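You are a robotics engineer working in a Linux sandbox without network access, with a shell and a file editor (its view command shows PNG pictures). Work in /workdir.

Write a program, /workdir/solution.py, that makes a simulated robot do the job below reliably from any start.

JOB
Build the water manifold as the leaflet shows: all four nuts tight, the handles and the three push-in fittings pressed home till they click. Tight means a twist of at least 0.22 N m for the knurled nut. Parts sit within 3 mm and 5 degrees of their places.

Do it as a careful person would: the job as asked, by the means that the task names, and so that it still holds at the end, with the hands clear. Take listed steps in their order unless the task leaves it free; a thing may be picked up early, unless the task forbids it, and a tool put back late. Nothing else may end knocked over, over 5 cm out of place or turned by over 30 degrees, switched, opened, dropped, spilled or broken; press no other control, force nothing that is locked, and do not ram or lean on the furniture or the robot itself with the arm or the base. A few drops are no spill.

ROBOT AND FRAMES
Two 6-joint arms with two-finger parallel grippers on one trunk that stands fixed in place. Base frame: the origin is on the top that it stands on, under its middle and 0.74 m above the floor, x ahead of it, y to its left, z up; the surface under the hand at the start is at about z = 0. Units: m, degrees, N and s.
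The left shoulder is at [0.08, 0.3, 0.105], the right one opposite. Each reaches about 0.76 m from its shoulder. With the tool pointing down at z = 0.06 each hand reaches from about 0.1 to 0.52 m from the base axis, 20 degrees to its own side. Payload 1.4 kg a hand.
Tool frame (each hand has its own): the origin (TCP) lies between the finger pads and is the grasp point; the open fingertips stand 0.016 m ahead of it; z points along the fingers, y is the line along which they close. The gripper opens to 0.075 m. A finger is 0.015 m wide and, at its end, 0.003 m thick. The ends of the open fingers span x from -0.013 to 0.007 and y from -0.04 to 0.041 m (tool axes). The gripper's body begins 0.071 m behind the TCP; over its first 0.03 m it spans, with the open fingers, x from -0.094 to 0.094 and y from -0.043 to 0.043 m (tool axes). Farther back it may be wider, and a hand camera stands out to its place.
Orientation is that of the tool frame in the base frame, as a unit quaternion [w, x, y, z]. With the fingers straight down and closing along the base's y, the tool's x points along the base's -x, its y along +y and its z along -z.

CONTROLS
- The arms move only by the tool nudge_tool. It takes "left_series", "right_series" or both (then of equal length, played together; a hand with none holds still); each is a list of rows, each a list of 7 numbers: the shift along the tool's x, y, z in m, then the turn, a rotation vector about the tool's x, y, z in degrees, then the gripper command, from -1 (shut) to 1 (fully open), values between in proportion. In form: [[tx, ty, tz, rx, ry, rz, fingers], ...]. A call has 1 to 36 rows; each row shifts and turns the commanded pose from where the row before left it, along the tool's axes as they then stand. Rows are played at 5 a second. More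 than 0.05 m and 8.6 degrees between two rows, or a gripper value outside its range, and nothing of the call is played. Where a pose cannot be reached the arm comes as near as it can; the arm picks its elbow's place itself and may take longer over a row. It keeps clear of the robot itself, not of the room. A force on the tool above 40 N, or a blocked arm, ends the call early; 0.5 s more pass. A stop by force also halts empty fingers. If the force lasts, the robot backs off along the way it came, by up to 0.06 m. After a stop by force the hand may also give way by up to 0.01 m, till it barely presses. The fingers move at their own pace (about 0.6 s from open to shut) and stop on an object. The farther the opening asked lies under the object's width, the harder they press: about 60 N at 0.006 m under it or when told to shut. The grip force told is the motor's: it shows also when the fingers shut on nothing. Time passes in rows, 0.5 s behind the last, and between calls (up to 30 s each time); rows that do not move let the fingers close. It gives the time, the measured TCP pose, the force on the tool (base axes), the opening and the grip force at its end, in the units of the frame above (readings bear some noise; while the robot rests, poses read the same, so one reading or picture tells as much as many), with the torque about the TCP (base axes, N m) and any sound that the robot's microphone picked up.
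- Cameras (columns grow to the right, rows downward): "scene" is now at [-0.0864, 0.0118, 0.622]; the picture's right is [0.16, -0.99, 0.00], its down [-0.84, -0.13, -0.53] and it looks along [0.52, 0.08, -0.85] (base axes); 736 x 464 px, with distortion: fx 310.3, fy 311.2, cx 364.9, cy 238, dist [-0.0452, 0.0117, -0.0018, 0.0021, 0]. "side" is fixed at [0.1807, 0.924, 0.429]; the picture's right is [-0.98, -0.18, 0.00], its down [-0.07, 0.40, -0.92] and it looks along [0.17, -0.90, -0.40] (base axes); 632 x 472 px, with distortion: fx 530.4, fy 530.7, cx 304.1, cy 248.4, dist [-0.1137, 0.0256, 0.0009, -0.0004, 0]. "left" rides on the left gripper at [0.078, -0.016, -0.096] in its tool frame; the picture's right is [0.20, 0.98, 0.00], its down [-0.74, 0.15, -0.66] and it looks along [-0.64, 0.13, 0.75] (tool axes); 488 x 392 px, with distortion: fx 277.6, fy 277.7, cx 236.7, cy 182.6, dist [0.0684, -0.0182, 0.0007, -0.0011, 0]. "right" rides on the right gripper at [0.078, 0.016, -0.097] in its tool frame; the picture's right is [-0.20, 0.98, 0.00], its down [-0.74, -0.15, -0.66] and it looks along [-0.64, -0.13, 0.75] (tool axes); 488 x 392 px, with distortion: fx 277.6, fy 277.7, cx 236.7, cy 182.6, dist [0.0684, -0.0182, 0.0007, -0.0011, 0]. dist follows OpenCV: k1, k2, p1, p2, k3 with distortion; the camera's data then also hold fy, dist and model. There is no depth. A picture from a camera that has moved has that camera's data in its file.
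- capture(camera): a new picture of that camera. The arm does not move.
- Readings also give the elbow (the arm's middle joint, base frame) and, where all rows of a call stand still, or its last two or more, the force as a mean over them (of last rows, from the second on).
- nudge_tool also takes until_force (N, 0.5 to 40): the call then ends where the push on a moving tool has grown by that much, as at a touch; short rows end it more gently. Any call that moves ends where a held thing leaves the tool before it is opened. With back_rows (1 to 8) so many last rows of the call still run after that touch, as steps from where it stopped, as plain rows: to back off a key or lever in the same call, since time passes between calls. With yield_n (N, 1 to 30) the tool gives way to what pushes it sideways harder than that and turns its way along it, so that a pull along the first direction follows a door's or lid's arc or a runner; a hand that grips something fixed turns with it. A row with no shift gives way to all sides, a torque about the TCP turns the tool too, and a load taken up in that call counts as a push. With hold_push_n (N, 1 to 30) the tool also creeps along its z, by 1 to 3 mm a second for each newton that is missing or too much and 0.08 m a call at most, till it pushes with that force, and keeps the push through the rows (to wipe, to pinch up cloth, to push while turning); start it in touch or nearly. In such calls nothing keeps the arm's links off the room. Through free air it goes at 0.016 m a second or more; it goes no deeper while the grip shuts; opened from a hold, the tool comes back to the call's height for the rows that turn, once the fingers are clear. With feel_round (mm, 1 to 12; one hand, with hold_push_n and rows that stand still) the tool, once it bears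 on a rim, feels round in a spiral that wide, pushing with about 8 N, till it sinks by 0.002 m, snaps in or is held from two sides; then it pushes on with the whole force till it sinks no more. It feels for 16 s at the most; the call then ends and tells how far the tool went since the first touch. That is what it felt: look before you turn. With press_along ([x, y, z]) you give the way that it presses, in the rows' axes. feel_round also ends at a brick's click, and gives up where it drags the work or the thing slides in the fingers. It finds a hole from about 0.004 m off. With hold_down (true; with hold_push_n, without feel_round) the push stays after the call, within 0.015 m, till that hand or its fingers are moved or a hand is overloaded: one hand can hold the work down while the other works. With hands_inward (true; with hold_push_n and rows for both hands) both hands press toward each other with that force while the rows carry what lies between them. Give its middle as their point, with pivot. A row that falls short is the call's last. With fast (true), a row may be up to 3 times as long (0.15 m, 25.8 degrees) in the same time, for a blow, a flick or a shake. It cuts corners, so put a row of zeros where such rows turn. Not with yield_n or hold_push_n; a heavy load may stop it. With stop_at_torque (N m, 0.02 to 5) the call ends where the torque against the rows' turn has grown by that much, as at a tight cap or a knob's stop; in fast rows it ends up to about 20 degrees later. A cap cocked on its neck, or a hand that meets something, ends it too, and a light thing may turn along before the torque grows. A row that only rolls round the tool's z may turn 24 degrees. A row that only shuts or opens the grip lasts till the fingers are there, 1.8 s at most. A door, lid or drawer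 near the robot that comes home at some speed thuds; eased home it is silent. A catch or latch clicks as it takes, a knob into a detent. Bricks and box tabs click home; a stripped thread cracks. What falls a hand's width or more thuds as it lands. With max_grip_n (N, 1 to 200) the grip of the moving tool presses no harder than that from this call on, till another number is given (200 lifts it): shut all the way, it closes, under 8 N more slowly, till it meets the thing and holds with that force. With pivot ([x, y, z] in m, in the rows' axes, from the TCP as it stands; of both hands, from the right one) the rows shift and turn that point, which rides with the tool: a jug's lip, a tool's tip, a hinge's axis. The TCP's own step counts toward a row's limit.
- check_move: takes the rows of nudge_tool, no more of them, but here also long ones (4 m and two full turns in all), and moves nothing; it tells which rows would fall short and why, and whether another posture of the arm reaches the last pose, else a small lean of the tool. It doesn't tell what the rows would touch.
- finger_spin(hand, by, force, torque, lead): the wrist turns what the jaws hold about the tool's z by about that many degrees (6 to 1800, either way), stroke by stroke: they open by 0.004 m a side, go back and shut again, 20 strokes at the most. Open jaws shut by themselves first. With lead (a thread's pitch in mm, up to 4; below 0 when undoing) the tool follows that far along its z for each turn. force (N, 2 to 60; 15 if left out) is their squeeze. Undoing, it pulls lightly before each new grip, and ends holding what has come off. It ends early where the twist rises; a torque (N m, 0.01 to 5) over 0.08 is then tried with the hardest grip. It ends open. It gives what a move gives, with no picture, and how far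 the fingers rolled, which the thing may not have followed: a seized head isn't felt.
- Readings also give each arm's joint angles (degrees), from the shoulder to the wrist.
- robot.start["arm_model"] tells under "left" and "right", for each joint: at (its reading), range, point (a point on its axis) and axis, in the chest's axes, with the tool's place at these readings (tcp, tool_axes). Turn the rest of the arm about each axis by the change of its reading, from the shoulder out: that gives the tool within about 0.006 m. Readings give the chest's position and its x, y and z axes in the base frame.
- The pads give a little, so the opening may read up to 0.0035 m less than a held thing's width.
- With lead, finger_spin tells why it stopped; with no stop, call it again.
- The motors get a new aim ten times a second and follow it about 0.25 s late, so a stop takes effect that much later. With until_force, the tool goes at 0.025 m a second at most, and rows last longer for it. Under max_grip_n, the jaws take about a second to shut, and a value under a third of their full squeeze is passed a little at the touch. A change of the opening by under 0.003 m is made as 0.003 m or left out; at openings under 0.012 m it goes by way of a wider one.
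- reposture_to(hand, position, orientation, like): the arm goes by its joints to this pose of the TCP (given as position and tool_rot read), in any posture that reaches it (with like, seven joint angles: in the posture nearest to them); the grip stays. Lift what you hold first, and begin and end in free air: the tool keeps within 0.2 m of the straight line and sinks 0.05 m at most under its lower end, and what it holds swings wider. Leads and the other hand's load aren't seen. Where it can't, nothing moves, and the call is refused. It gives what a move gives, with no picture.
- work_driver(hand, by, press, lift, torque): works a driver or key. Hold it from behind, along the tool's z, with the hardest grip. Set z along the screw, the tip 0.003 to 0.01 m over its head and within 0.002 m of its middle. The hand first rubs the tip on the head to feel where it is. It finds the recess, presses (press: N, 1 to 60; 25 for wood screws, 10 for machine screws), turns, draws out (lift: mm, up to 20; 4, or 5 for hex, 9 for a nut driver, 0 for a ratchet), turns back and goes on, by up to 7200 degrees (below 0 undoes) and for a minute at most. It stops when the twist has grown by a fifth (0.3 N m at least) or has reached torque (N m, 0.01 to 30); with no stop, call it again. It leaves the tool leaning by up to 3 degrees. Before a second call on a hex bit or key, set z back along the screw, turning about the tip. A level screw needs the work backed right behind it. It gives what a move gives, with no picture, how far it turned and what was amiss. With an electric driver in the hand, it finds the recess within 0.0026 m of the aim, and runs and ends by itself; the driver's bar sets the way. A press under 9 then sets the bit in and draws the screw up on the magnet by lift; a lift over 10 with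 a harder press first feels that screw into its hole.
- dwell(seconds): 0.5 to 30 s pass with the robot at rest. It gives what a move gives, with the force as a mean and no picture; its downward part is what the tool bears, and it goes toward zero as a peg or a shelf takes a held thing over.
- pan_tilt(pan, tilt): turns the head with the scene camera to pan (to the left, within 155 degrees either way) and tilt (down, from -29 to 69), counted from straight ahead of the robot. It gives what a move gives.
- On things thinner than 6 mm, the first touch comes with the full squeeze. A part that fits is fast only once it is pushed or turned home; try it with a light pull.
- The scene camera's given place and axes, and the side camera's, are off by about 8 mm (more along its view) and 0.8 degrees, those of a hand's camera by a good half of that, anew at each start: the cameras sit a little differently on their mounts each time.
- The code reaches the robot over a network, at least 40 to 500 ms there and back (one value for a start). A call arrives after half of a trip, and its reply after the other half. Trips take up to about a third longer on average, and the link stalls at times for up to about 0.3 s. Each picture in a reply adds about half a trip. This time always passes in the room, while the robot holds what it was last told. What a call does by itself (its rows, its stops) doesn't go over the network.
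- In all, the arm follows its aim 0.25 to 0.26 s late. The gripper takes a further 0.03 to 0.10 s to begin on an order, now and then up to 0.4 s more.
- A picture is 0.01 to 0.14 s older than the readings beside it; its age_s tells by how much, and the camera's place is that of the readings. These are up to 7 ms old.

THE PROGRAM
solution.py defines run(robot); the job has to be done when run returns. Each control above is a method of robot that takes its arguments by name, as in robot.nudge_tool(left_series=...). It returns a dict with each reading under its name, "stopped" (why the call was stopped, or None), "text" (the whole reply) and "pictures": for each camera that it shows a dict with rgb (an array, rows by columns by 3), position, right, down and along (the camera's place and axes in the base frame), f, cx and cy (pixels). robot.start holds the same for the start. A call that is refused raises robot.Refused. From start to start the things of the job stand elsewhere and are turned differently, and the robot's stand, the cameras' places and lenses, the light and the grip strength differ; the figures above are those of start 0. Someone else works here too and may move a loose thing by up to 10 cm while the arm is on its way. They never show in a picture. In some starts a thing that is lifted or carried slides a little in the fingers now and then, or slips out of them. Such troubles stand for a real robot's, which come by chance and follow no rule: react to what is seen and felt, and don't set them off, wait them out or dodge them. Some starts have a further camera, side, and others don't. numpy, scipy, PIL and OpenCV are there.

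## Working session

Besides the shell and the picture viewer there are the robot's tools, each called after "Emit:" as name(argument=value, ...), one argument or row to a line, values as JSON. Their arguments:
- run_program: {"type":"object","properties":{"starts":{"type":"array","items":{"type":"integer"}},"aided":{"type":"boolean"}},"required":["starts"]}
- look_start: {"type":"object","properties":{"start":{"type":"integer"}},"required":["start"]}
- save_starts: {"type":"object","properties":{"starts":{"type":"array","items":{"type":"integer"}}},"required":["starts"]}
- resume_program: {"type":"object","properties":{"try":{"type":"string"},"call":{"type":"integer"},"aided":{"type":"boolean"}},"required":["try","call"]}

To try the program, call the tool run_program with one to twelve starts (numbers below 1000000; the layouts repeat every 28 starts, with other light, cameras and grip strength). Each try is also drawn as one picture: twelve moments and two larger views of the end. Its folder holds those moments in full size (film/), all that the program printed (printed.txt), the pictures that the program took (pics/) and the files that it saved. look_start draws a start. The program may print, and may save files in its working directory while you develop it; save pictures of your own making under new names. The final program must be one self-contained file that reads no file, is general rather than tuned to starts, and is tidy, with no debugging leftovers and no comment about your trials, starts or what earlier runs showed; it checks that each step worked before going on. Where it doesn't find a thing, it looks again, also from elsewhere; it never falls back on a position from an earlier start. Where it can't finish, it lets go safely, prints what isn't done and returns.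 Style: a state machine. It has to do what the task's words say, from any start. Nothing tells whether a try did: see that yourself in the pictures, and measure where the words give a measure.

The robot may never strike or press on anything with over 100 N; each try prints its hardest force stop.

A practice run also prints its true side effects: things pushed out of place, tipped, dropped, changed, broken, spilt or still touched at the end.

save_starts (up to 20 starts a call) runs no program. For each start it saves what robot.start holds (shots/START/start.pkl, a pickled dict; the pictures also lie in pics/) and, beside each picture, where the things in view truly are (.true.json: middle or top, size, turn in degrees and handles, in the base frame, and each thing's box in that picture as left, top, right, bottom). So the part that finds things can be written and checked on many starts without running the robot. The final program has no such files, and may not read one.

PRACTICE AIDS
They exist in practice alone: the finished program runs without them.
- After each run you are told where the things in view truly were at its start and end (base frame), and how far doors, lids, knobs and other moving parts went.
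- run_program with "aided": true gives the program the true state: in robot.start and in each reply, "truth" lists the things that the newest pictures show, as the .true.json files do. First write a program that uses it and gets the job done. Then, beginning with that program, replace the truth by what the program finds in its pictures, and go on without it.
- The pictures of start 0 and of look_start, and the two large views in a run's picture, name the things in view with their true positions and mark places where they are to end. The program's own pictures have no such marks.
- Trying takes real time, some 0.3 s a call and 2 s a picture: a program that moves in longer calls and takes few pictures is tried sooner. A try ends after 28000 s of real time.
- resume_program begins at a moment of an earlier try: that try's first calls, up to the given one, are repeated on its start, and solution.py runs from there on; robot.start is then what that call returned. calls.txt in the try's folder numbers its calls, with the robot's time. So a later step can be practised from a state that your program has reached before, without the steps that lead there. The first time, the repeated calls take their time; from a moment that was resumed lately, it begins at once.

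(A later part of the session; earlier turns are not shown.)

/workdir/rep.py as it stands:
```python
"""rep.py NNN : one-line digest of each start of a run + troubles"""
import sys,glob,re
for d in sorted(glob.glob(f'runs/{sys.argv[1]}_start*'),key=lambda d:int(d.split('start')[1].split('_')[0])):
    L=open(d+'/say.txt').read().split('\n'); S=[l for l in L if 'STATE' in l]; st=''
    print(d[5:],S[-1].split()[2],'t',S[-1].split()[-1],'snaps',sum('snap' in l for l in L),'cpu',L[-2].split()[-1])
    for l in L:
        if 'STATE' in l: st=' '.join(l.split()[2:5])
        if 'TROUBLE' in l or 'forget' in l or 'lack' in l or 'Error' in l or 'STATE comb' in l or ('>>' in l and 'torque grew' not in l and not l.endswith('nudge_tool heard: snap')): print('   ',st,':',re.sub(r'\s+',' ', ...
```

Emit:
run_program(
  starts=[30,35,54,10,18,20,21,24,25,27,9,16],
  aided=true,
)

```text
start 30: the program ran to its end; ended at 2562 s after 855 calls; force stops 0; side effects: none; picture: runs/016_start30/film.png
truly, at the start (base frame, m): valve cartridge middle [0.239, 0.017, 0.033], turned -41.0 degrees; packing ring middle [0.135, -0.098, 0.005], turned -78.0 degrees; valve cartridge middle [0.57, -0.176, 0.033], turned -74.0 degrees; packing ring middle [0.093, -0.027, 0.005], turned -39.0 degrees; valve cartridge middle [0.267, 0.131, 0.033], turned -69.0 degrees; packing ring middle [0.172, -0.053, 0.005], turned -49.0 degrees; valve cartridge middle [0.528, -0.341, 0.033], turned -59.0 degrees; packing ring middle [0.202, 0.055, 0.005], turned -41.0 degrees; knurled nut middle [0.129, 0.063, 0.014], turned -27.0 degrees; valve handle middle [0.033, 0.111, 0.011], turned -47.0 degrees; knurled nut middle [0.49, -0.386, 0.014], turned -65.0 degrees; valve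 handle middle [-0.05, 0.14, 0.011], turned -23.0 degrees; knurled nut middle [0.141, 0.197, 0.014], turned -61.0 degrees; valve handle middle [0.616, -0.232, 0.011], turned -15.0 degrees; knurled nut middle [0.569, -0.411, 0.014], turned -27.0 degrees; valve handle middle [0.579, -0.291, 0.011], turned -45.0 degrees
truly, at the end (base frame, m): valve cartridge middle [0.301, -0.208, 0.089], turned -80.0 degrees; valve cartridge middle [0.364, -0.145, 0.089], turned -162.0 degrees; packing ring middle [0.365, -0.144, 0.089], turned -179.0 degrees; valve cartridge middle [0.421, -0.202, 0.089], turned 28.0 degrees; packing ring middle [0.42, -0.202, 0.089], turned -99.0 degrees; valve cartridge middle [0.357, -0.265, 0.089], turned -48.0 degrees; packing ring middle [0.3, -0.208, 0.089], turned -88.0 degrees; knurled nut middle [0.301, -0.209, 0.085], turned -95.0 degrees; valve handle middle [0.301, -0.208, 0.121], turned -72.0 degrees; knurled nut middle [0.357, -0.265, 0.085], turned -46.0 degrees; valve handle middle [0.357, -0.265, 0.121], turned 145.0 degrees; knurled nut middle [0.364, -0.145, 0.085], turned 160.0 degrees; valve handle middle [0.364, -0.145, 0.121], turned 31.0 degrees; knurled nut middle [0.421, -0.202, 0.085], turned -10.0 degrees; valve handle middle [0.421, -0.202, 0.121], turned -43.0 degrees; hammer arrester middle [0.408, -0.316, 0.112], turned -61.0 degrees
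cartridge (hot pipe, right), align: something holds the right hand up
cartridge (hot pipe, right), align: something holds the right hand up
cartridge (hot pipe, right), align: something holds the right hand up
cartridge (hot pipe, right), align: stopped in row 5 (right hand): the held thing left the tool; the commanded pose is now the measured one
cartridge (hot pipe, left), set_down: stopped in row 33 (right hand): the held thing left the tool; the commanded pose is now the measured one
red handle (hot pipe, left), grasp: a pose is out of reach
arrester (cold pipe, right), inspect: the board is not where it was

start 35: the program ran to its end; ended at 2456 s after 826 calls; force stops 0; side effects: none; picture: runs/016_start35/film.png
truly, at the start (base frame, m): valve cartridge middle [0.407, 0.019, 0.033], turned -61.0 degrees; packing ring middle [0.117, 0.022, 0.005], turned -110.0 degrees; valve cartridge middle [0.337, -0.325, 0.033], turned -127.0 degrees; packing ring middle [0.079, 0.082, 0.005], turned -112.0 degrees; valve cartridge middle [0.342, 0.148, 0.033], turned -105.0 degrees; packing ring middle [0.381, 0.092, 0.005], turned -83.0 degrees; valve cartridge middle [0.275, -0.317, 0.033], turned -109.0 degrees; packing ring middle [0.304, 0.205, 0.005], turned -107.0 degrees; knurled nut middle [0.241, 0.27, 0.014], turned -59.0 degrees; valve handle middle [0.139, 0.25, 0.011], turned -77.0 degrees; knurled nut middle [0.187, -0.345, 0.014], turned -69.0 degrees; valve handle middle [0.142, 0.401, 0.011], turned -125.0 degrees; knurled nut middle [0.335, 0.327, 0.014], turned -55.0 degrees; valve handle middle [0.469, -0.308, 0.011], turned -83.0 degrees; knurled nut middle [0.286, -0.445, 0.014], turned -80.0 degrees; valve handle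 middle [0.431, -0.406, 0.011], turned -74.0 degrees
truly, at the end (base frame, m): packing ring middle [0.304, -0.06, 0.089], turned -158.0 degrees; valve cartridge middle [0.305, -0.06, 0.089], turned -78.0 degrees; packing ring middle [0.304, -0.14, 0.089], turned -180.0 degrees; valve cartridge middle [0.215, -0.06, 0.089], turned -144.0 degrees; packing ring middle [0.215, -0.14, 0.089], turned -65.0 degrees; valve cartridge middle [0.215, -0.14, 0.089], turned -58.0 degrees; packing ring middle [0.216, -0.06, 0.089], turned -142.0 degrees; knurled nut middle [0.215, -0.06, 0.085], turned -154.0 degrees; valve handle middle [0.215, -0.06, 0.121], turned -145.0 degrees; knurled nut middle [0.215, -0.14, 0.085], turned 8.0 degrees; valve handle middle [0.215, -0.14, 0.121], turned -172.0 degrees; knurled nut middle [0.305, -0.06, 0.085], turned -142.0 degrees; valve handle middle [0.305, -0.06, 0.121], turned -37.0 degrees; knurled nut middle [0.305, -0.14, 0.085], turned -12.0 degrees; valve handle middle [0.305, -0.14, 0.121], turned -25.0 degrees; hammer arrester middle [0.215, -0.212, 0.112], turned -82.0 degrees
blue handle (cold pipe, right), grasp: the left arm fell short of its aim
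vent (hot pipe, left), inspect: the board is not where it was

start 54: the program ran to its end; ended at 2425 s after 816 calls; force stops 0; side effects: none; picture: runs/016_start54/film.png
truly, at the start (base frame, m): valve cartridge middle [0.262, 0.005, 0.033], turned -44.0 degrees; packing ring middle [0.161, -0.21, 0.005], turned -73.0 degrees; valve cartridge middle [0.525, -0.342, 0.033], turned -53.0 degrees; packing ring middle [0.101, -0.165, 0.005], turned -14.0 degrees; valve cartridge middle [0.32, 0.049, 0.033], turned -64.0 degrees; packing ring middle [0.206, -0.049, 0.005], turned -49.0 degrees; packing ring middle [0.074, -0.047, 0.005], turned -78.0 degrees; knurled nut middle [0.131, 0.074, 0.014], turned -11.0 degrees; valve handle middle [0.089, 0.017, 0.011], turned -37.0 degrees; knurled nut middle [0.461, -0.444, 0.014], turned -7.0 degrees; valve handle middle [-0.047, 0.156, 0.011], turned -38.0 degrees; knurled nut middle [0.141, 0.196, 0.014], turned -44.0 degrees; valve handle middle [0.633, -0.375, 0.011], turned -72.0 degrees; knurled nut middle [0.501, -0.495, 0.014], turned -41.0 degrees; valve handle middle [0.726, -0.325, 0.011], turned -76.0 degrees; hammer arrester middle [0.528, -0.167, 0.062], turned -47.0 degrees
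truly, at the end (base frame, m): valve cartridge middle [0.421, -0.202, 0.089], turned -87.0 degrees; packing ring middle [0.364, -0.145, 0.09], turned -54.0 degrees; valve cartridge middle [0.365, -0.145, 0.089], turned -21.0 degrees; packing ring middle [0.421, -0.202, 0.089], turned -122.0 degrees; valve cartridge middle [0.301, -0.209, 0.089], turned -98.0 degrees; packing ring middle [0.301, -0.209, 0.089], turned -89.0 degrees; valve cartridge middle [0.357, -0.265, 0.089], turned -29.0 degrees; knurled nut middle [0.364, -0.145, 0.086], turned -74.0 degrees; valve handle middle [0.357, -0.265, 0.121], turned -20.0 degrees; knurled nut middle [0.357, -0.265, 0.085], turned 20.0 degrees; valve handle middle [0.301, -0.209, 0.121], turned -180.0 degrees; knurled nut middle [0.421, -0.202, 0.085], turned -137.0 degrees; valve handle middle [0.421, -0.202, 0.121], turned -60.0 degrees; knurled nut middle [0.301, -0.209, 0.085], turned 4.0 degrees; valve handle middle [0.365, -0.145, 0.121], turned -44.0 degrees; hammer arrester middle [0.408, -0.316, 0.112], turned -53.0 degrees
cartridge (hot pipe, left), grasp: a pose is out of reach
arrester (cold pipe, right), inspect: the board is not where it was

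start 10: the program ran to its end; ended at 2208 s after 733 calls; force stops 0; side effects: none; picture: runs/016_start10/film.png
truly, at the start (base frame, m): valve cartridge middle [0.465, 0.058, 0.033], turned -94.0 degrees; packing ring middle [0.221, 0.11, 0.005], turned -88.0 degrees; valve cartridge middle [0.412, -0.346, 0.033], turned -81.0 degrees; packing ring middle [0.149, 0.16, 0.005], turned -80.0 degrees; valve cartridge middle [0.386, 0.122, 0.033], turned -87.0 degrees; packing ring middle [0.29, 0.103, 0.005], turned -96.0 degrees; valve cartridge middle [0.321, -0.381, 0.033], turned -67.0 degrees; packing ring middle [0.298, 0.237, 0.005], turned -116.0 degrees; knurled nut middle [0.402, 0.304, 0.014], turned -88.0 degrees; valve handle middle [0.386, 0.228, 0.011], turned -110.0 degrees; knurled nut middle [0.313, -0.315, 0.014], turned -103.0 degrees; valve handle middle [0.266, 0.427, 0.011], turned -125.0 degrees; knurled nut middle [0.468, 0.26, 0.014], turned -104.0 degrees; valve handle middle [0.564, -0.269, 0.011], turned -126.0 degrees; knurled nut middle [0.182, -0.419, 0.014], turned -121.0 degrees; valve handle middle [0.484, -0.378, 0.011], turned -88.0 degrees
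truly, at the end (base frame, m): valve cartridge middle [0.265, -0.061, 0.089], turned -125.0 degrees; packing ring middle [0.356, -0.06, 0.089], turned -131.0 degrees; valve cartridge middle [0.265, -0.14, 0.089], turned -36.0 degrees; packing ring middle [0.265, -0.06, 0.089], turned -107.0 degrees; valve cartridge middle [0.355, -0.06, 0.089], turned -109.0 degrees; valve cartridge middle [0.355, -0.14, 0.089], turned -23.0 degrees; packing ring middle [0.265, -0.14, 0.089], turned -179.0 degrees; knurled nut middle [0.265, -0.14, 0.085], turned -167.0 degrees; valve handle middle [0.265, -0.14, 0.121], turned -150.0 degrees; knurled nut middle [0.355, -0.06, 0.085], turned -50.0 degrees; valve handle middle [0.265, -0.061, 0.121], turned 130.0 degrees; knurled nut middle [0.265, -0.06, 0.085], turned -159.0 degrees; valve handle middle [0.355, -0.14, 0.121], turned -102.0 degrees; knurled nut middle [0.355, -0.14, 0.085], turned -23.0 degrees; valve handle middle [0.355, -0.06, 0.121], turned -39.0 degrees; hammer arrester middle [0.265, -0.212, 0.112], turned -93.0 degrees
red handle (hot pipe, right), grasp: a pose is out of reach

start 18: the program ran to its end; ended at 2214 s after 749 calls; force stops 0; side effects: none; picture: runs/016_start18/film.png
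truly, at the start (base frame, m): valve cartridge middle [0.49, 0.071, 0.033], turned -75.0 degrees; packing ring middle [0.218, 0.125, 0.005], turned -85.0 degrees; valve cartridge middle [0.441, -0.246, 0.033], turned -73.0 degrees; packing ring middle [0.139, 0.126, 0.005], turned -82.0 degrees; valve cartridge middle [0.411, 0.093, 0.033], turned -97.0 degrees; packing ring middle [0.379, 0.144, 0.005], turned -111.0 degrees; valve cartridge middle [0.422, -0.338, 0.033], turned -109.0 degrees; packing ring middle [0.371, 0.196, 0.005], turned -62.0 degrees; knurled nut middle [0.354, 0.269, 0.014], turned -71.0 degrees; valve handle middle [0.214, 0.337, 0.011], turned -120.0 degrees; knurled nut middle [0.321, -0.309, 0.014], turned -103.0 degrees; valve handle middle [0.241, 0.434, 0.011], turned -67.0 degrees; knurled nut middle [0.444, 0.386, 0.014], turned -108.0 degrees; valve handle middle [0.517, -0.264, 0.011], turned -74.0 degrees; knurled nut middle [0.339, -0.374, 0.014], turned -91.0 degrees; valve handle middle [0.541, -0.333, 0.011], turned -76.0 degrees
truly, at the end (base frame, m): valve cartridge middle [0.355, -0.06, 0.089], turned -99.0 degrees; valve cartridge middle [0.266, -0.14, 0.089], turned -19.0 degrees; packing ring middle [0.266, -0.14, 0.089], turned -161.0 degrees; valve cartridge middle [0.265, -0.06, 0.089], turned -128.0 degrees; valve cartridge middle [0.355, -0.14, 0.089], turned -75.0 degrees; knurled nut middle [0.265, -0.06, 0.085], turned -137.0 degrees; valve handle middle [0.266, -0.14, 0.121], turned 126.0 degrees; knurled nut middle [0.355, -0.14, 0.085], turned -26.0 degrees; valve handle middle [0.265, -0.06, 0.121], turned -175.0 degrees; knurled nut middle [0.355, -0.06, 0.085], turned -170.0 degrees; valve handle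 middle [0.355, -0.14, 0.121], turned -26.0 degrees; knurled nut middle [0.265, -0.14, 0.085], turned -13.0 degrees; valve handle middle [0.355, -0.06, 0.121], turned -9.0 degrees; hammer arrester middle [0.265, -0.212, 0.112], turned -120.0 degrees; pressure gauge middle [0.355, -0.212, 0.083], turned -63.0 degrees; air vent middle [0.355, 0.012, 0.093], turned -144.0 degrees

start 20: the program ran to its end; ended at 2123 s after 728 calls; force stops 0; side effects: none; picture: runs/016_start20/film.png
truly, at the start (base frame, m): valve cartridge middle [0.448, 0.007, 0.033], turned -115.0 degrees; packing ring middle [0.18, 0.125, 0.005], turned -64.0 degrees; valve cartridge middle [0.357, -0.314, 0.033], turned -99.0 degrees; packing ring middle [0.199, 0.212, 0.005], turned -64.0 degrees; valve cartridge middle [0.462, 0.085, 0.033], turned -94.0 degrees; packing ring middle [0.41, 0.129, 0.005], turned -84.0 degrees; valve cartridge middle [0.388, -0.411, 0.033], turned -114.0 degrees; packing ring middle [0.29, 0.169, 0.005], turned -55.0 degrees; knurled nut middle [0.367, 0.275, 0.014], turned -110.0 degrees; valve handle middle [0.345, 0.359, 0.011], turned -78.0 degrees; knurled nut middle [0.277, -0.328, 0.014], turned -114.0 degrees; valve handle middle [0.202, 0.37, 0.011], turned -120.0 degrees; knurled nut middle [0.421, 0.339, 0.014], turned -81.0 degrees; valve handle middle [0.419, -0.326, 0.011], turned -90.0 degrees; knurled nut middle [0.327, -0.438, 0.014], turned -109.0 degrees; valve handle middle [0.488, -0.418, 0.011], turned -105.0 degrees
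truly, at the end (base frame, m): valve cartridge middle [0.355, -0.14, 0.089], turned -101.0 degrees; packing ring middle [0.355, -0.06, 0.089], turned -101.0 degrees; valve cartridge middle [0.265, -0.14, 0.089], turned -59.0 degrees; packing ring middle [0.354, -0.14, 0.089], turned -106.0 degrees; valve cartridge middle [0.265, -0.06, 0.089], turned -139.0 degrees; packing ring middle [0.265, -0.061, 0.089], turned -119.0 degrees; valve cartridge middle [0.355, -0.06, 0.089], turned -56.0 degrees; packing ring middle [0.265, -0.141, 0.089], turned -82.0 degrees; knurled nut middle [0.265, -0.14, 0.085], turned -169.0 degrees; valve handle middle [0.265, -0.14, 0.121], turned -154.0 degrees; knurled nut middle [0.355, -0.06, 0.085], turned -65.0 degrees; valve handle middle [0.265, -0.06, 0.121], turned 105.0 degrees; knurled nut middle [0.265, -0.06, 0.085], turned 177.0 degrees; valve handle middle [0.355, -0.06, 0.121], turned -43.0 degrees; knurled nut middle [0.355, -0.14, 0.085], turned -63.0 degrees; valve handle middle [0.355, -0.14, 0.121], turned -61.0 degrees

start 21: the program ran to its end; ended at 2180 s after 775 calls; force stops 0; side effects: none; picture: runs/016_start21/film.png
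truly, at the start (base frame, m): valve cartridge middle [0.442, 0.125, 0.033], turned -111.0 degrees; packing ring middle [0.173, 0.025, 0.005], turned -107.0 degrees; valve cartridge middle [0.321, -0.329, 0.033], turned -69.0 degrees; packing ring middle [0.181, 0.147, 0.005], turned -61.0 degrees; valve cartridge middle [0.436, 0.19, 0.033], turned -63.0 degrees; packing ring middle [0.309, 0.098, 0.005], turned -88.0 degrees; valve cartridge middle [0.32, -0.455, 0.033], turned -56.0 degrees; packing ring middle [0.278, 0.177, 0.005], turned -84.0 degrees; knurled nut middle [0.36, 0.279, 0.014], turned -80.0 degrees; valve handle middle [0.18, 0.356, 0.011], turned -88.0 degrees; knurled nut middle [0.24, -0.35, 0.014], turned -66.0 degrees; valve handle middle [0.222, 0.287, 0.011], turned -115.0 degrees; knurled nut middle [0.404, 0.396, 0.014], turned -69.0 degrees; valve handle middle [0.387, -0.388, 0.011], turned -118.0 degrees; knurled nut middle [0.302, -0.385, 0.014], turned -91.0 degrees; valve handle middle [0.481, -0.309, 0.011], turned -56.0 degrees
truly, at the end (base frame, m): valve cartridge middle [0.265, -0.06, 0.089], turned -135.0 degrees; packing ring middle [0.264, -0.061, 0.089], turned -70.0 degrees; valve cartridge middle [0.355, -0.06, 0.089], turned -23.0 degrees; packing ring middle [0.355, -0.14, 0.089], turned -175.0 degrees; valve cartridge middle [0.265, -0.14, 0.089], turned -112.0 degrees; packing ring middle [0.356, -0.06, 0.089], turned -132.0 degrees; valve cartridge middle [0.355, -0.14, 0.089], turned 1.0 degrees; packing ring middle [0.265, -0.14, 0.089], turned -114.0 degrees; knurled nut middle [0.265, -0.06, 0.085], turned -147.0 degrees; valve handle middle [0.265, -0.06, 0.121], turned 151.0 degrees; knurled nut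 middle [0.265, -0.14, 0.085], turned 13.0 degrees; valve handle middle [0.265, -0.14, 0.121], turned 150.0 degrees; knurled nut middle [0.355, -0.06, 0.085], turned -146.0 degrees; valve handle middle [0.355, -0.14, 0.121], turned -86.0 degrees; knurled nut middle [0.355, -0.14, 0.085], turned -66.0 degrees; valve handle middle [0.355, -0.06, 0.121], turned -16.0 degrees
ring (cold pipe, left), grasp: the part is gone from under the hand

start 24: the program ran to its end; ended at 2284 s after 828 calls; force stops 0; side effects: none; picture: runs/016_start24/film.png
truly, at the start (base frame, m): valve cartridge middle [0.502, 0.006, 0.033], turned -75.0 degrees; packing ring middle [0.193, 0.154, 0.005], turned -85.0 degrees; valve cartridge middle [0.36, -0.324, 0.033], turned -84.0 degrees; packing ring middle [0.257, 0.161, 0.005], turned -87.0 degrees; valve cartridge middle [0.4, 0.17, 0.033], turned -91.0 degrees; packing ring middle [0.338, 0.143, 0.005], turned -71.0 degrees; valve cartridge middle [0.4, -0.42, 0.033], turned -101.0 degrees; packing ring middle [0.398, 0.226, 0.005], turned -99.0 degrees; knurled nut middle [0.47, 0.154, 0.014], turned -113.0 degrees; valve handle middle [0.201, 0.361, 0.011], turned -54.0 degrees; knurled nut middle [0.203, -0.321, 0.014], turned -61.0 degrees; valve handle middle [0.215, 0.429, 0.011], turned -102.0 degrees; knurled nut middle [0.414, 0.355, 0.014], turned -125.0 degrees; valve handle middle [0.549, -0.249, 0.011], turned -99.0 degrees; knurled nut middle [0.321, -0.43, 0.014], turned -57.0 degrees; valve handle middle [0.482, -0.384, 0.011], turned -60.0 degrees
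truly, at the end (base frame, m): valve cartridge middle [0.355, -0.06, 0.089], turned -91.0 degrees; packing ring middle [0.355, -0.141, 0.089], turned -132.0 degrees; valve cartridge middle [0.265, -0.14, 0.089], turned -40.0 degrees; packing ring middle [0.265, -0.06, 0.089], turned -123.0 degrees; valve cartridge middle [0.265, -0.06, 0.089], turned -131.0 degrees; valve cartridge middle [0.355, -0.14, 0.089], turned -54.0 degrees; packing ring middle [0.355, -0.06, 0.089], turned -137.0 degrees; knurled nut middle [0.265, -0.06, 0.085], turned -165.0 degrees; valve handle middle [0.265, -0.06, 0.121], turned -175.0 degrees; knurled nut middle [0.355, -0.14, 0.085], turned 13.0 degrees; valve handle middle [0.265, -0.14, 0.121], turned 129.0 degrees; knurled nut middle [0.355, -0.06, 0.085], turned 153.0 degrees; valve handle middle [0.355, -0.14, 0.121], turned -101.0 degrees; knurled nut middle [0.265, -0.14, 0.085], turned -5.0 degrees; valve handle middle [0.355, -0.06, 0.121], turned -10.0 degrees; hammer arrester middle [0.265, -0.212, 0.112], turned -89.0 degrees
ring (cold pipe, left), align: a pose is out of reach
ring (cold pipe, left), align: a pose is out of reach

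start 25: the program ran to its end; ended at 2019 s after 724 calls; force stops 0; side effects: none; picture: runs/016_start25/film.png
truly, at the start (base frame, m): valve cartridge middle [0.378, 0.114, 0.033], turned -70.0 degrees; packing ring middle [0.214, 0.107, 0.005], turned -104.0 degrees; valve cartridge middle [0.317, -0.391, 0.033], turned -63.0 degrees; packing ring middle [0.19, 0.229, 0.005], turned -85.0 degrees; valve cartridge middle [0.385, 0.181, 0.033], turned -116.0 degrees; packing ring middle [0.297, 0.14, 0.005], turned -75.0 degrees; valve cartridge middle [0.383, -0.398, 0.033], turned -67.0 degrees; packing ring middle [0.304, 0.24, 0.005], turned -81.0 degrees; knurled nut middle [0.38, 0.29, 0.014], turned -101.0 degrees; valve handle middle [0.33, 0.352, 0.011], turned -89.0 degrees; knurled nut middle [0.344, -0.331, 0.014], turned -101.0 degrees; valve handle middle [0.228, 0.433, 0.011], turned -66.0 degrees; knurled nut middle [0.402, 0.374, 0.014], turned -116.0 degrees; valve handle middle [0.489, -0.323, 0.011], turned -62.0 degrees; knurled nut middle [0.256, -0.319, 0.014], turned -93.0 degrees; valve handle middle [0.522, -0.415, 0.011], turned -117.0 degrees
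truly, at the end (base frame, m): valve cartridge middle [0.265, -0.06, 0.089], turned -100.0 degrees; packing ring middle [0.265, -0.14, 0.089], turned -148.0 degrees; valve cartridge middle [0.355, -0.14, 0.089], turned -15.0 degrees; packing ring middle [0.355, -0.06, 0.089], turned -123.0 degrees; valve cartridge middle [0.265, -0.14, 0.089], turned -161.0 degrees; packing ring middle [0.354, -0.14, 0.089], turned -110.0 degrees; valve cartridge middle [0.355, -0.06, 0.089], turned -11.0 degrees; packing ring middle [0.265, -0.06, 0.089], turned -129.0 degrees; knurled nut middle [0.265, -0.06, 0.085], turned -170.0 degrees; valve handle middle [0.265, -0.14, 0.121], turned -167.0 degrees; knurled nut middle [0.265, -0.14, 0.085], turned -66.0 degrees; valve handle middle [0.265, -0.06, 0.121], turned -177.0 degrees; knurled nut middle [0.355, -0.06, 0.085], turned 165.0 degrees; valve handle middle [0.355, -0.14, 0.121], turned -42.0 degrees; knurled nut middle [0.355, -0.14, 0.085], turned -11.0 degrees; valve handle middle [0.355, -0.06, 0.121], turned -63.0 degrees

start 27: the program ran to its end; ended at 2668 s after 792 calls; force stops 0; side effects: none; picture: runs/016_start27/film.png
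truly, at the start (base frame, m): valve cartridge middle [0.406, 0.137, 0.033], turned -110.0 degrees; packing ring middle [0.101, 0.052, 0.005], turned -111.0 degrees; valve cartridge middle [0.338, -0.324, 0.033], turned -92.0 degrees; packing ring middle [0.146, 0.119, 0.005], turned -106.0 degrees; valve cartridge middle [0.339, 0.147, 0.033], turned -63.0 degrees; packing ring middle [0.281, 0.13, 0.005], turned -87.0 degrees; valve cartridge middle [0.241, -0.396, 0.033], turned -78.0 degrees; packing ring middle [0.286, 0.212, 0.005], turned -99.0 degrees; knurled nut middle [0.225, 0.246, 0.014], turned -83.0 degrees; valve handle middle [0.201, 0.372, 0.011], turned -106.0 degrees; knurled nut middle [0.285, -0.333, 0.014], turned -85.0 degrees; valve handle middle [0.146, 0.456, 0.011], turned -110.0 degrees; knurled nut middle [0.379, 0.362, 0.014], turned -60.0 degrees; valve handle middle [0.488, -0.327, 0.011], turned -88.0 degrees; knurled nut middle [0.138, -0.423, 0.014], turned -120.0 degrees; valve handle middle [0.432, -0.431, 0.011], turned -100.0 degrees
truly, at the end (base frame, m): valve cartridge middle [0.215, -0.06, 0.089], turned -152.0 degrees; packing ring middle [0.304, -0.061, 0.089], turned -152.0 degrees; valve cartridge middle [0.305, -0.14, 0.089], turned -67.0 degrees; packing ring middle [0.305, -0.139, 0.089], turned -165.0 degrees; valve cartridge middle [0.215, -0.14, 0.089], turned -108.0 degrees; packing ring middle [0.215, -0.14, 0.089], turned -106.0 degrees; valve cartridge middle [0.305, -0.06, 0.089], turned 6.0 degrees; packing ring middle [0.215, -0.06, 0.089], turned -147.0 degrees; knurled nut middle [0.215, -0.06, 0.085], turned -168.0 degrees; valve handle middle [0.215, -0.14, 0.121], turned 120.0 degrees; knurled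 nut middle [0.215, -0.14, 0.085], turned -41.0 degrees; valve handle middle [0.215, -0.06, 0.121], turned 87.0 degrees; knurled nut middle [0.305, -0.06, 0.085], turned -127.0 degrees; valve handle middle [0.305, -0.06, 0.121], turned -40.0 degrees; knurled nut middle [0.305, -0.14, 0.085], turned -70.0 degrees; valve handle middle [0.305, -0.14, 0.121], turned -47.0 degrees

start 9: the program ran to its end; ended at 2042 s after 713 calls; force stops 0; side effects: none; picture: runs/016_start9/film.png
truly, at the start (base frame, m): valve cartridge middle [0.377, 0.135, 0.033], turned -101.0 degrees; packing ring middle [0.182, 0.112, 0.005], turned -60.0 degrees; valve cartridge middle [0.452, -0.219, 0.033], turned -108.0 degrees; packing ring middle [0.12, 0.154, 0.005], turned -124.0 degrees; valve cartridge middle [0.433, 0.182, 0.033], turned -111.0 degrees; packing ring middle [0.288, 0.108, 0.005], turned -71.0 degrees; valve cartridge middle [0.411, -0.403, 0.033], turned -98.0 degrees; packing ring middle [0.326, 0.158, 0.005], turned -75.0 degrees; knurled nut middle [0.362, 0.267, 0.014], turned -77.0 degrees; valve handle middle [0.199, 0.287, 0.011], turned -52.0 degrees; knurled nut middle [0.297, -0.33, 0.014], turned -110.0 degrees; valve handle middle [0.367, 0.448, 0.011], turned -127.0 degrees; knurled nut middle [0.467, 0.359, 0.014], turned -97.0 degrees; valve handle middle [0.479, -0.285, 0.011], turned -74.0 degrees; knurled nut middle [0.338, -0.408, 0.014], turned -97.0 degrees; valve handle middle [0.414, -0.332, 0.011], turned -118.0 degrees
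truly, at the end (base frame, m): valve cartridge middle [0.355, -0.06, 0.089], turned -129.0 degrees; packing ring middle [0.354, -0.06, 0.089], turned -96.0 degrees; valve cartridge middle [0.265, -0.14, 0.089], turned -70.0 degrees; packing ring middle [0.264, -0.14, 0.09], turned 141.0 degrees; valve cartridge middle [0.265, -0.06, 0.089], turned -165.0 degrees; packing ring middle [0.355, -0.14, 0.089], turned -106.0 degrees; valve cartridge middle [0.355, -0.14, 0.089], turned -53.0 degrees; packing ring middle [0.265, -0.059, 0.089], turned -108.0 degrees; knurled nut middle [0.355, -0.06, 0.085], turned -133.0 degrees; valve handle middle [0.265, -0.06, 0.121], turned -152.0 degrees; knurled nut middle [0.355, -0.14, 0.085], turned -87.0 degrees; valve handle middle [0.265, -0.14, 0.121], turned 143.0 degrees; knurled nut middle [0.265, -0.06, 0.085], turned -175.0 degrees; valve handle middle [0.355, -0.06, 0.121], turned -37.0 degrees; knurled nut middle [0.265, -0.14, 0.086], turned -37.0 degrees; valve handle middle [0.355, -0.14, 0.121], turned -84.0 degrees

start 16: the program ran to its end; ended at 2101 s after 739 calls; force stops 0; side effects: none; picture: runs/016_start16/film.png
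truly, at the start (base frame, m): valve cartridge middle [0.417, 0.142, 0.033], turned -94.0 degrees; packing ring middle [0.169, 0.027, 0.005], turned -76.0 degrees; valve cartridge middle [0.411, -0.294, 0.033], turned -82.0 degrees; packing ring middle [0.209, 0.118, 0.005], turned -107.0 degrees; valve cartridge middle [0.476, 0.116, 0.033], turned -93.0 degrees; packing ring middle [0.328, 0.131, 0.005], turned -54.0 degrees; valve cartridge middle [0.345, -0.419, 0.033], turned -86.0 degrees; packing ring middle [0.241, 0.17, 0.005], turned -111.0 degrees; knurled nut middle [0.361, 0.276, 0.014], turned -128.0 degrees; valve handle middle [0.344, 0.35, 0.011], turned -118.0 degrees; knurled nut middle [0.246, -0.343, 0.014], turned -112.0 degrees; valve handle middle [0.333, 0.466, 0.011], turned -66.0 degrees; knurled nut middle [0.255, 0.345, 0.014], turned -76.0 degrees; valve handle middle [0.518, -0.291, 0.011], turned -69.0 degrees; knurled nut middle [0.196, -0.418, 0.014], turned -110.0 degrees; valve handle middle [0.348, -0.358, 0.011], turned -77.0 degrees
truly, at the end (base frame, m): valve cartridge middle [0.265, -0.14, 0.089], turned -136.0 degrees; packing ring middle [0.355, -0.14, 0.089], turned -134.0 degrees; valve cartridge middle [0.355, -0.06, 0.089], turned -57.0 degrees; packing ring middle [0.265, -0.14, 0.089], turned -128.0 degrees; valve cartridge middle [0.265, -0.06, 0.089], turned -131.0 degrees; valve cartridge middle [0.355, -0.14, 0.089], turned -36.0 degrees; packing ring middle [0.355, -0.06, 0.089], turned -143.0 degrees; knurled nut middle [0.265, -0.06, 0.085], turned 163.0 degrees; valve handle middle [0.265, -0.06, 0.121], turned 172.0 degrees; knurled nut middle [0.355, -0.14, 0.085], turned -70.0 degrees; valve handle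 middle [0.265, -0.14, 0.121], turned -163.0 degrees; knurled nut middle [0.355, -0.06, 0.085], turned -150.0 degrees; valve handle middle [0.355, -0.14, 0.121], turned -30.0 degrees; knurled nut middle [0.265, -0.14, 0.085], turned -6.0 degrees; valve handle middle [0.355, -0.06, 0.121], turned -26.0 degrees; hammer arrester middle [0.265, -0.212, 0.112], turned -92.0 degrees
```

```bash
cd /workdir; python3 rep.py 016 2>&1 | cut -c1-220 | head -80
```

```text
016_start9 finish t 2029.60 snaps 7 cpu 67.68
    approach left blue : [585] forget blue handle [198.7 285.7 0. ]
016_start10 finish t 2196.60 snaps 7 cpu 68.49
    grasp right red : [569] TROUBLE a pose is out of reach
016_start16 finish t 2089.40 snaps 7 cpu 68.57
016_start18 finish t 2201.90 snaps 7 cpu 70.56
    approach left ring : [199] forget ring [371.5 197.2 0. ]
016_start20 finish t 2111.70 snaps 7 cpu 70.13
    approach left nut : [465] forget nut [364.7 271.4 0. ]
016_start21 finish t 2168.50 snaps 7 cpu 72.70
    grasp right ring : [122] forget ring [179.4 146.9 0. ]
    grasp right ring : [122] TROUBLE the part is gone from under the hand
016_start24 finish t 2273.10 snaps 7 cpu 81.99
    align left ring : [142] TROUBLE a pose is out of reach
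    align left ring : [192] TROUBLE a pose is out of reach
    comb right red : [655] STATE comb right red handle (hot pipe, right) t 1839.60
016_start25 finish t 2007.80 snaps 7 cpu 68.76
    approach left nut : [458] forget nut [402.1 372.9 0. ]
016_start27 finish t 2653.90 snaps 7 cpu 78.00
    comb left nut : [452] STATE comb left nut (hot pipe, right) t 1531.00
016_start30 finish t 2551.10 snaps 7 cpu 83.88
    align right cartridge : [36] TROUBLE something holds the right hand up
    align right cartridge : [46] TROUBLE something holds the right hand up
    align right cartridge : [56] TROUBLE something holds the right hand up
    align right cartridge : [66] >> nudge_tool stopped in row 5 (right hand): the held thing left the tool; the commanded pose is now the measured one
    align right cartridge : [66] TROUBLE stopped in row 5 (right hand): the held thing left the tool; the commanded pose is now the measured one
    inspect right cartridge : [71] forget cartridge [ 424. -197.9 56.6]
    comb right cartridge : [71] STATE comb right cartridge (hot pipe, right) t 283.70
    set_down right cartridge : [101] >> nudge_tool stopped in row 33 (right hand): the held thing left the tool; the commanded pose is now the measured one
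    set_down right cartridge : [101] TROUBLE stopped in row 33 (right hand): the held thing left the tool; the commanded pose is now the measured one
    recover right cartridge : [102] forget cartridge [ 517.3 -492.1 99.5]
    comb right cartridge : [104] STATE comb right cartridge (hot pipe, left) t 374.30
    approach right cartridge : [212] forget cartridge [ 574.1 -173.7 0. ]
    grasp right red : [687] TROUBLE a pose is out of reach
    survey right red : [694] forget red handle [ 632.9 -243.3 0. ]
    inspect right arrester : [843] TROUBLE the board is not where it was
016_start35 finish t 2443.30 snaps 7 cpu 92.45
    comb right blue : [617] STATE comb right blue handle (cold pipe, right) t 1759.50
    grasp left blue : [672] >> nudge_tool left hand out of reach, approached as far as the arm can: row 2 (row 2: the arm would meet the robot's body; short by 0.004 m and 
    grasp left blue : [673] >> nudge_tool left hand out of reach, approached as far as the arm can: row 1 (row 1: the arm would meet the robot's body; short by 0.005 m and 
    grasp left blue : [673] TROUBLE the left arm fell short of its aim
    survey left blue : [680] forget blue handle [143.2 400.7 0. ]
    comb left blue : [688] STATE comb left blue handle (cold pipe, right) t 2051.90
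    inspect left vent : [763] TROUBLE the board is not where it was
016_start54 finish t 2414.50 snaps 7 cpu 78.10
    grasp right cartridge : [69] TROUBLE a pose is out of reach
    inspect right arrester : [804] TROUBLE the board is not where it was
```

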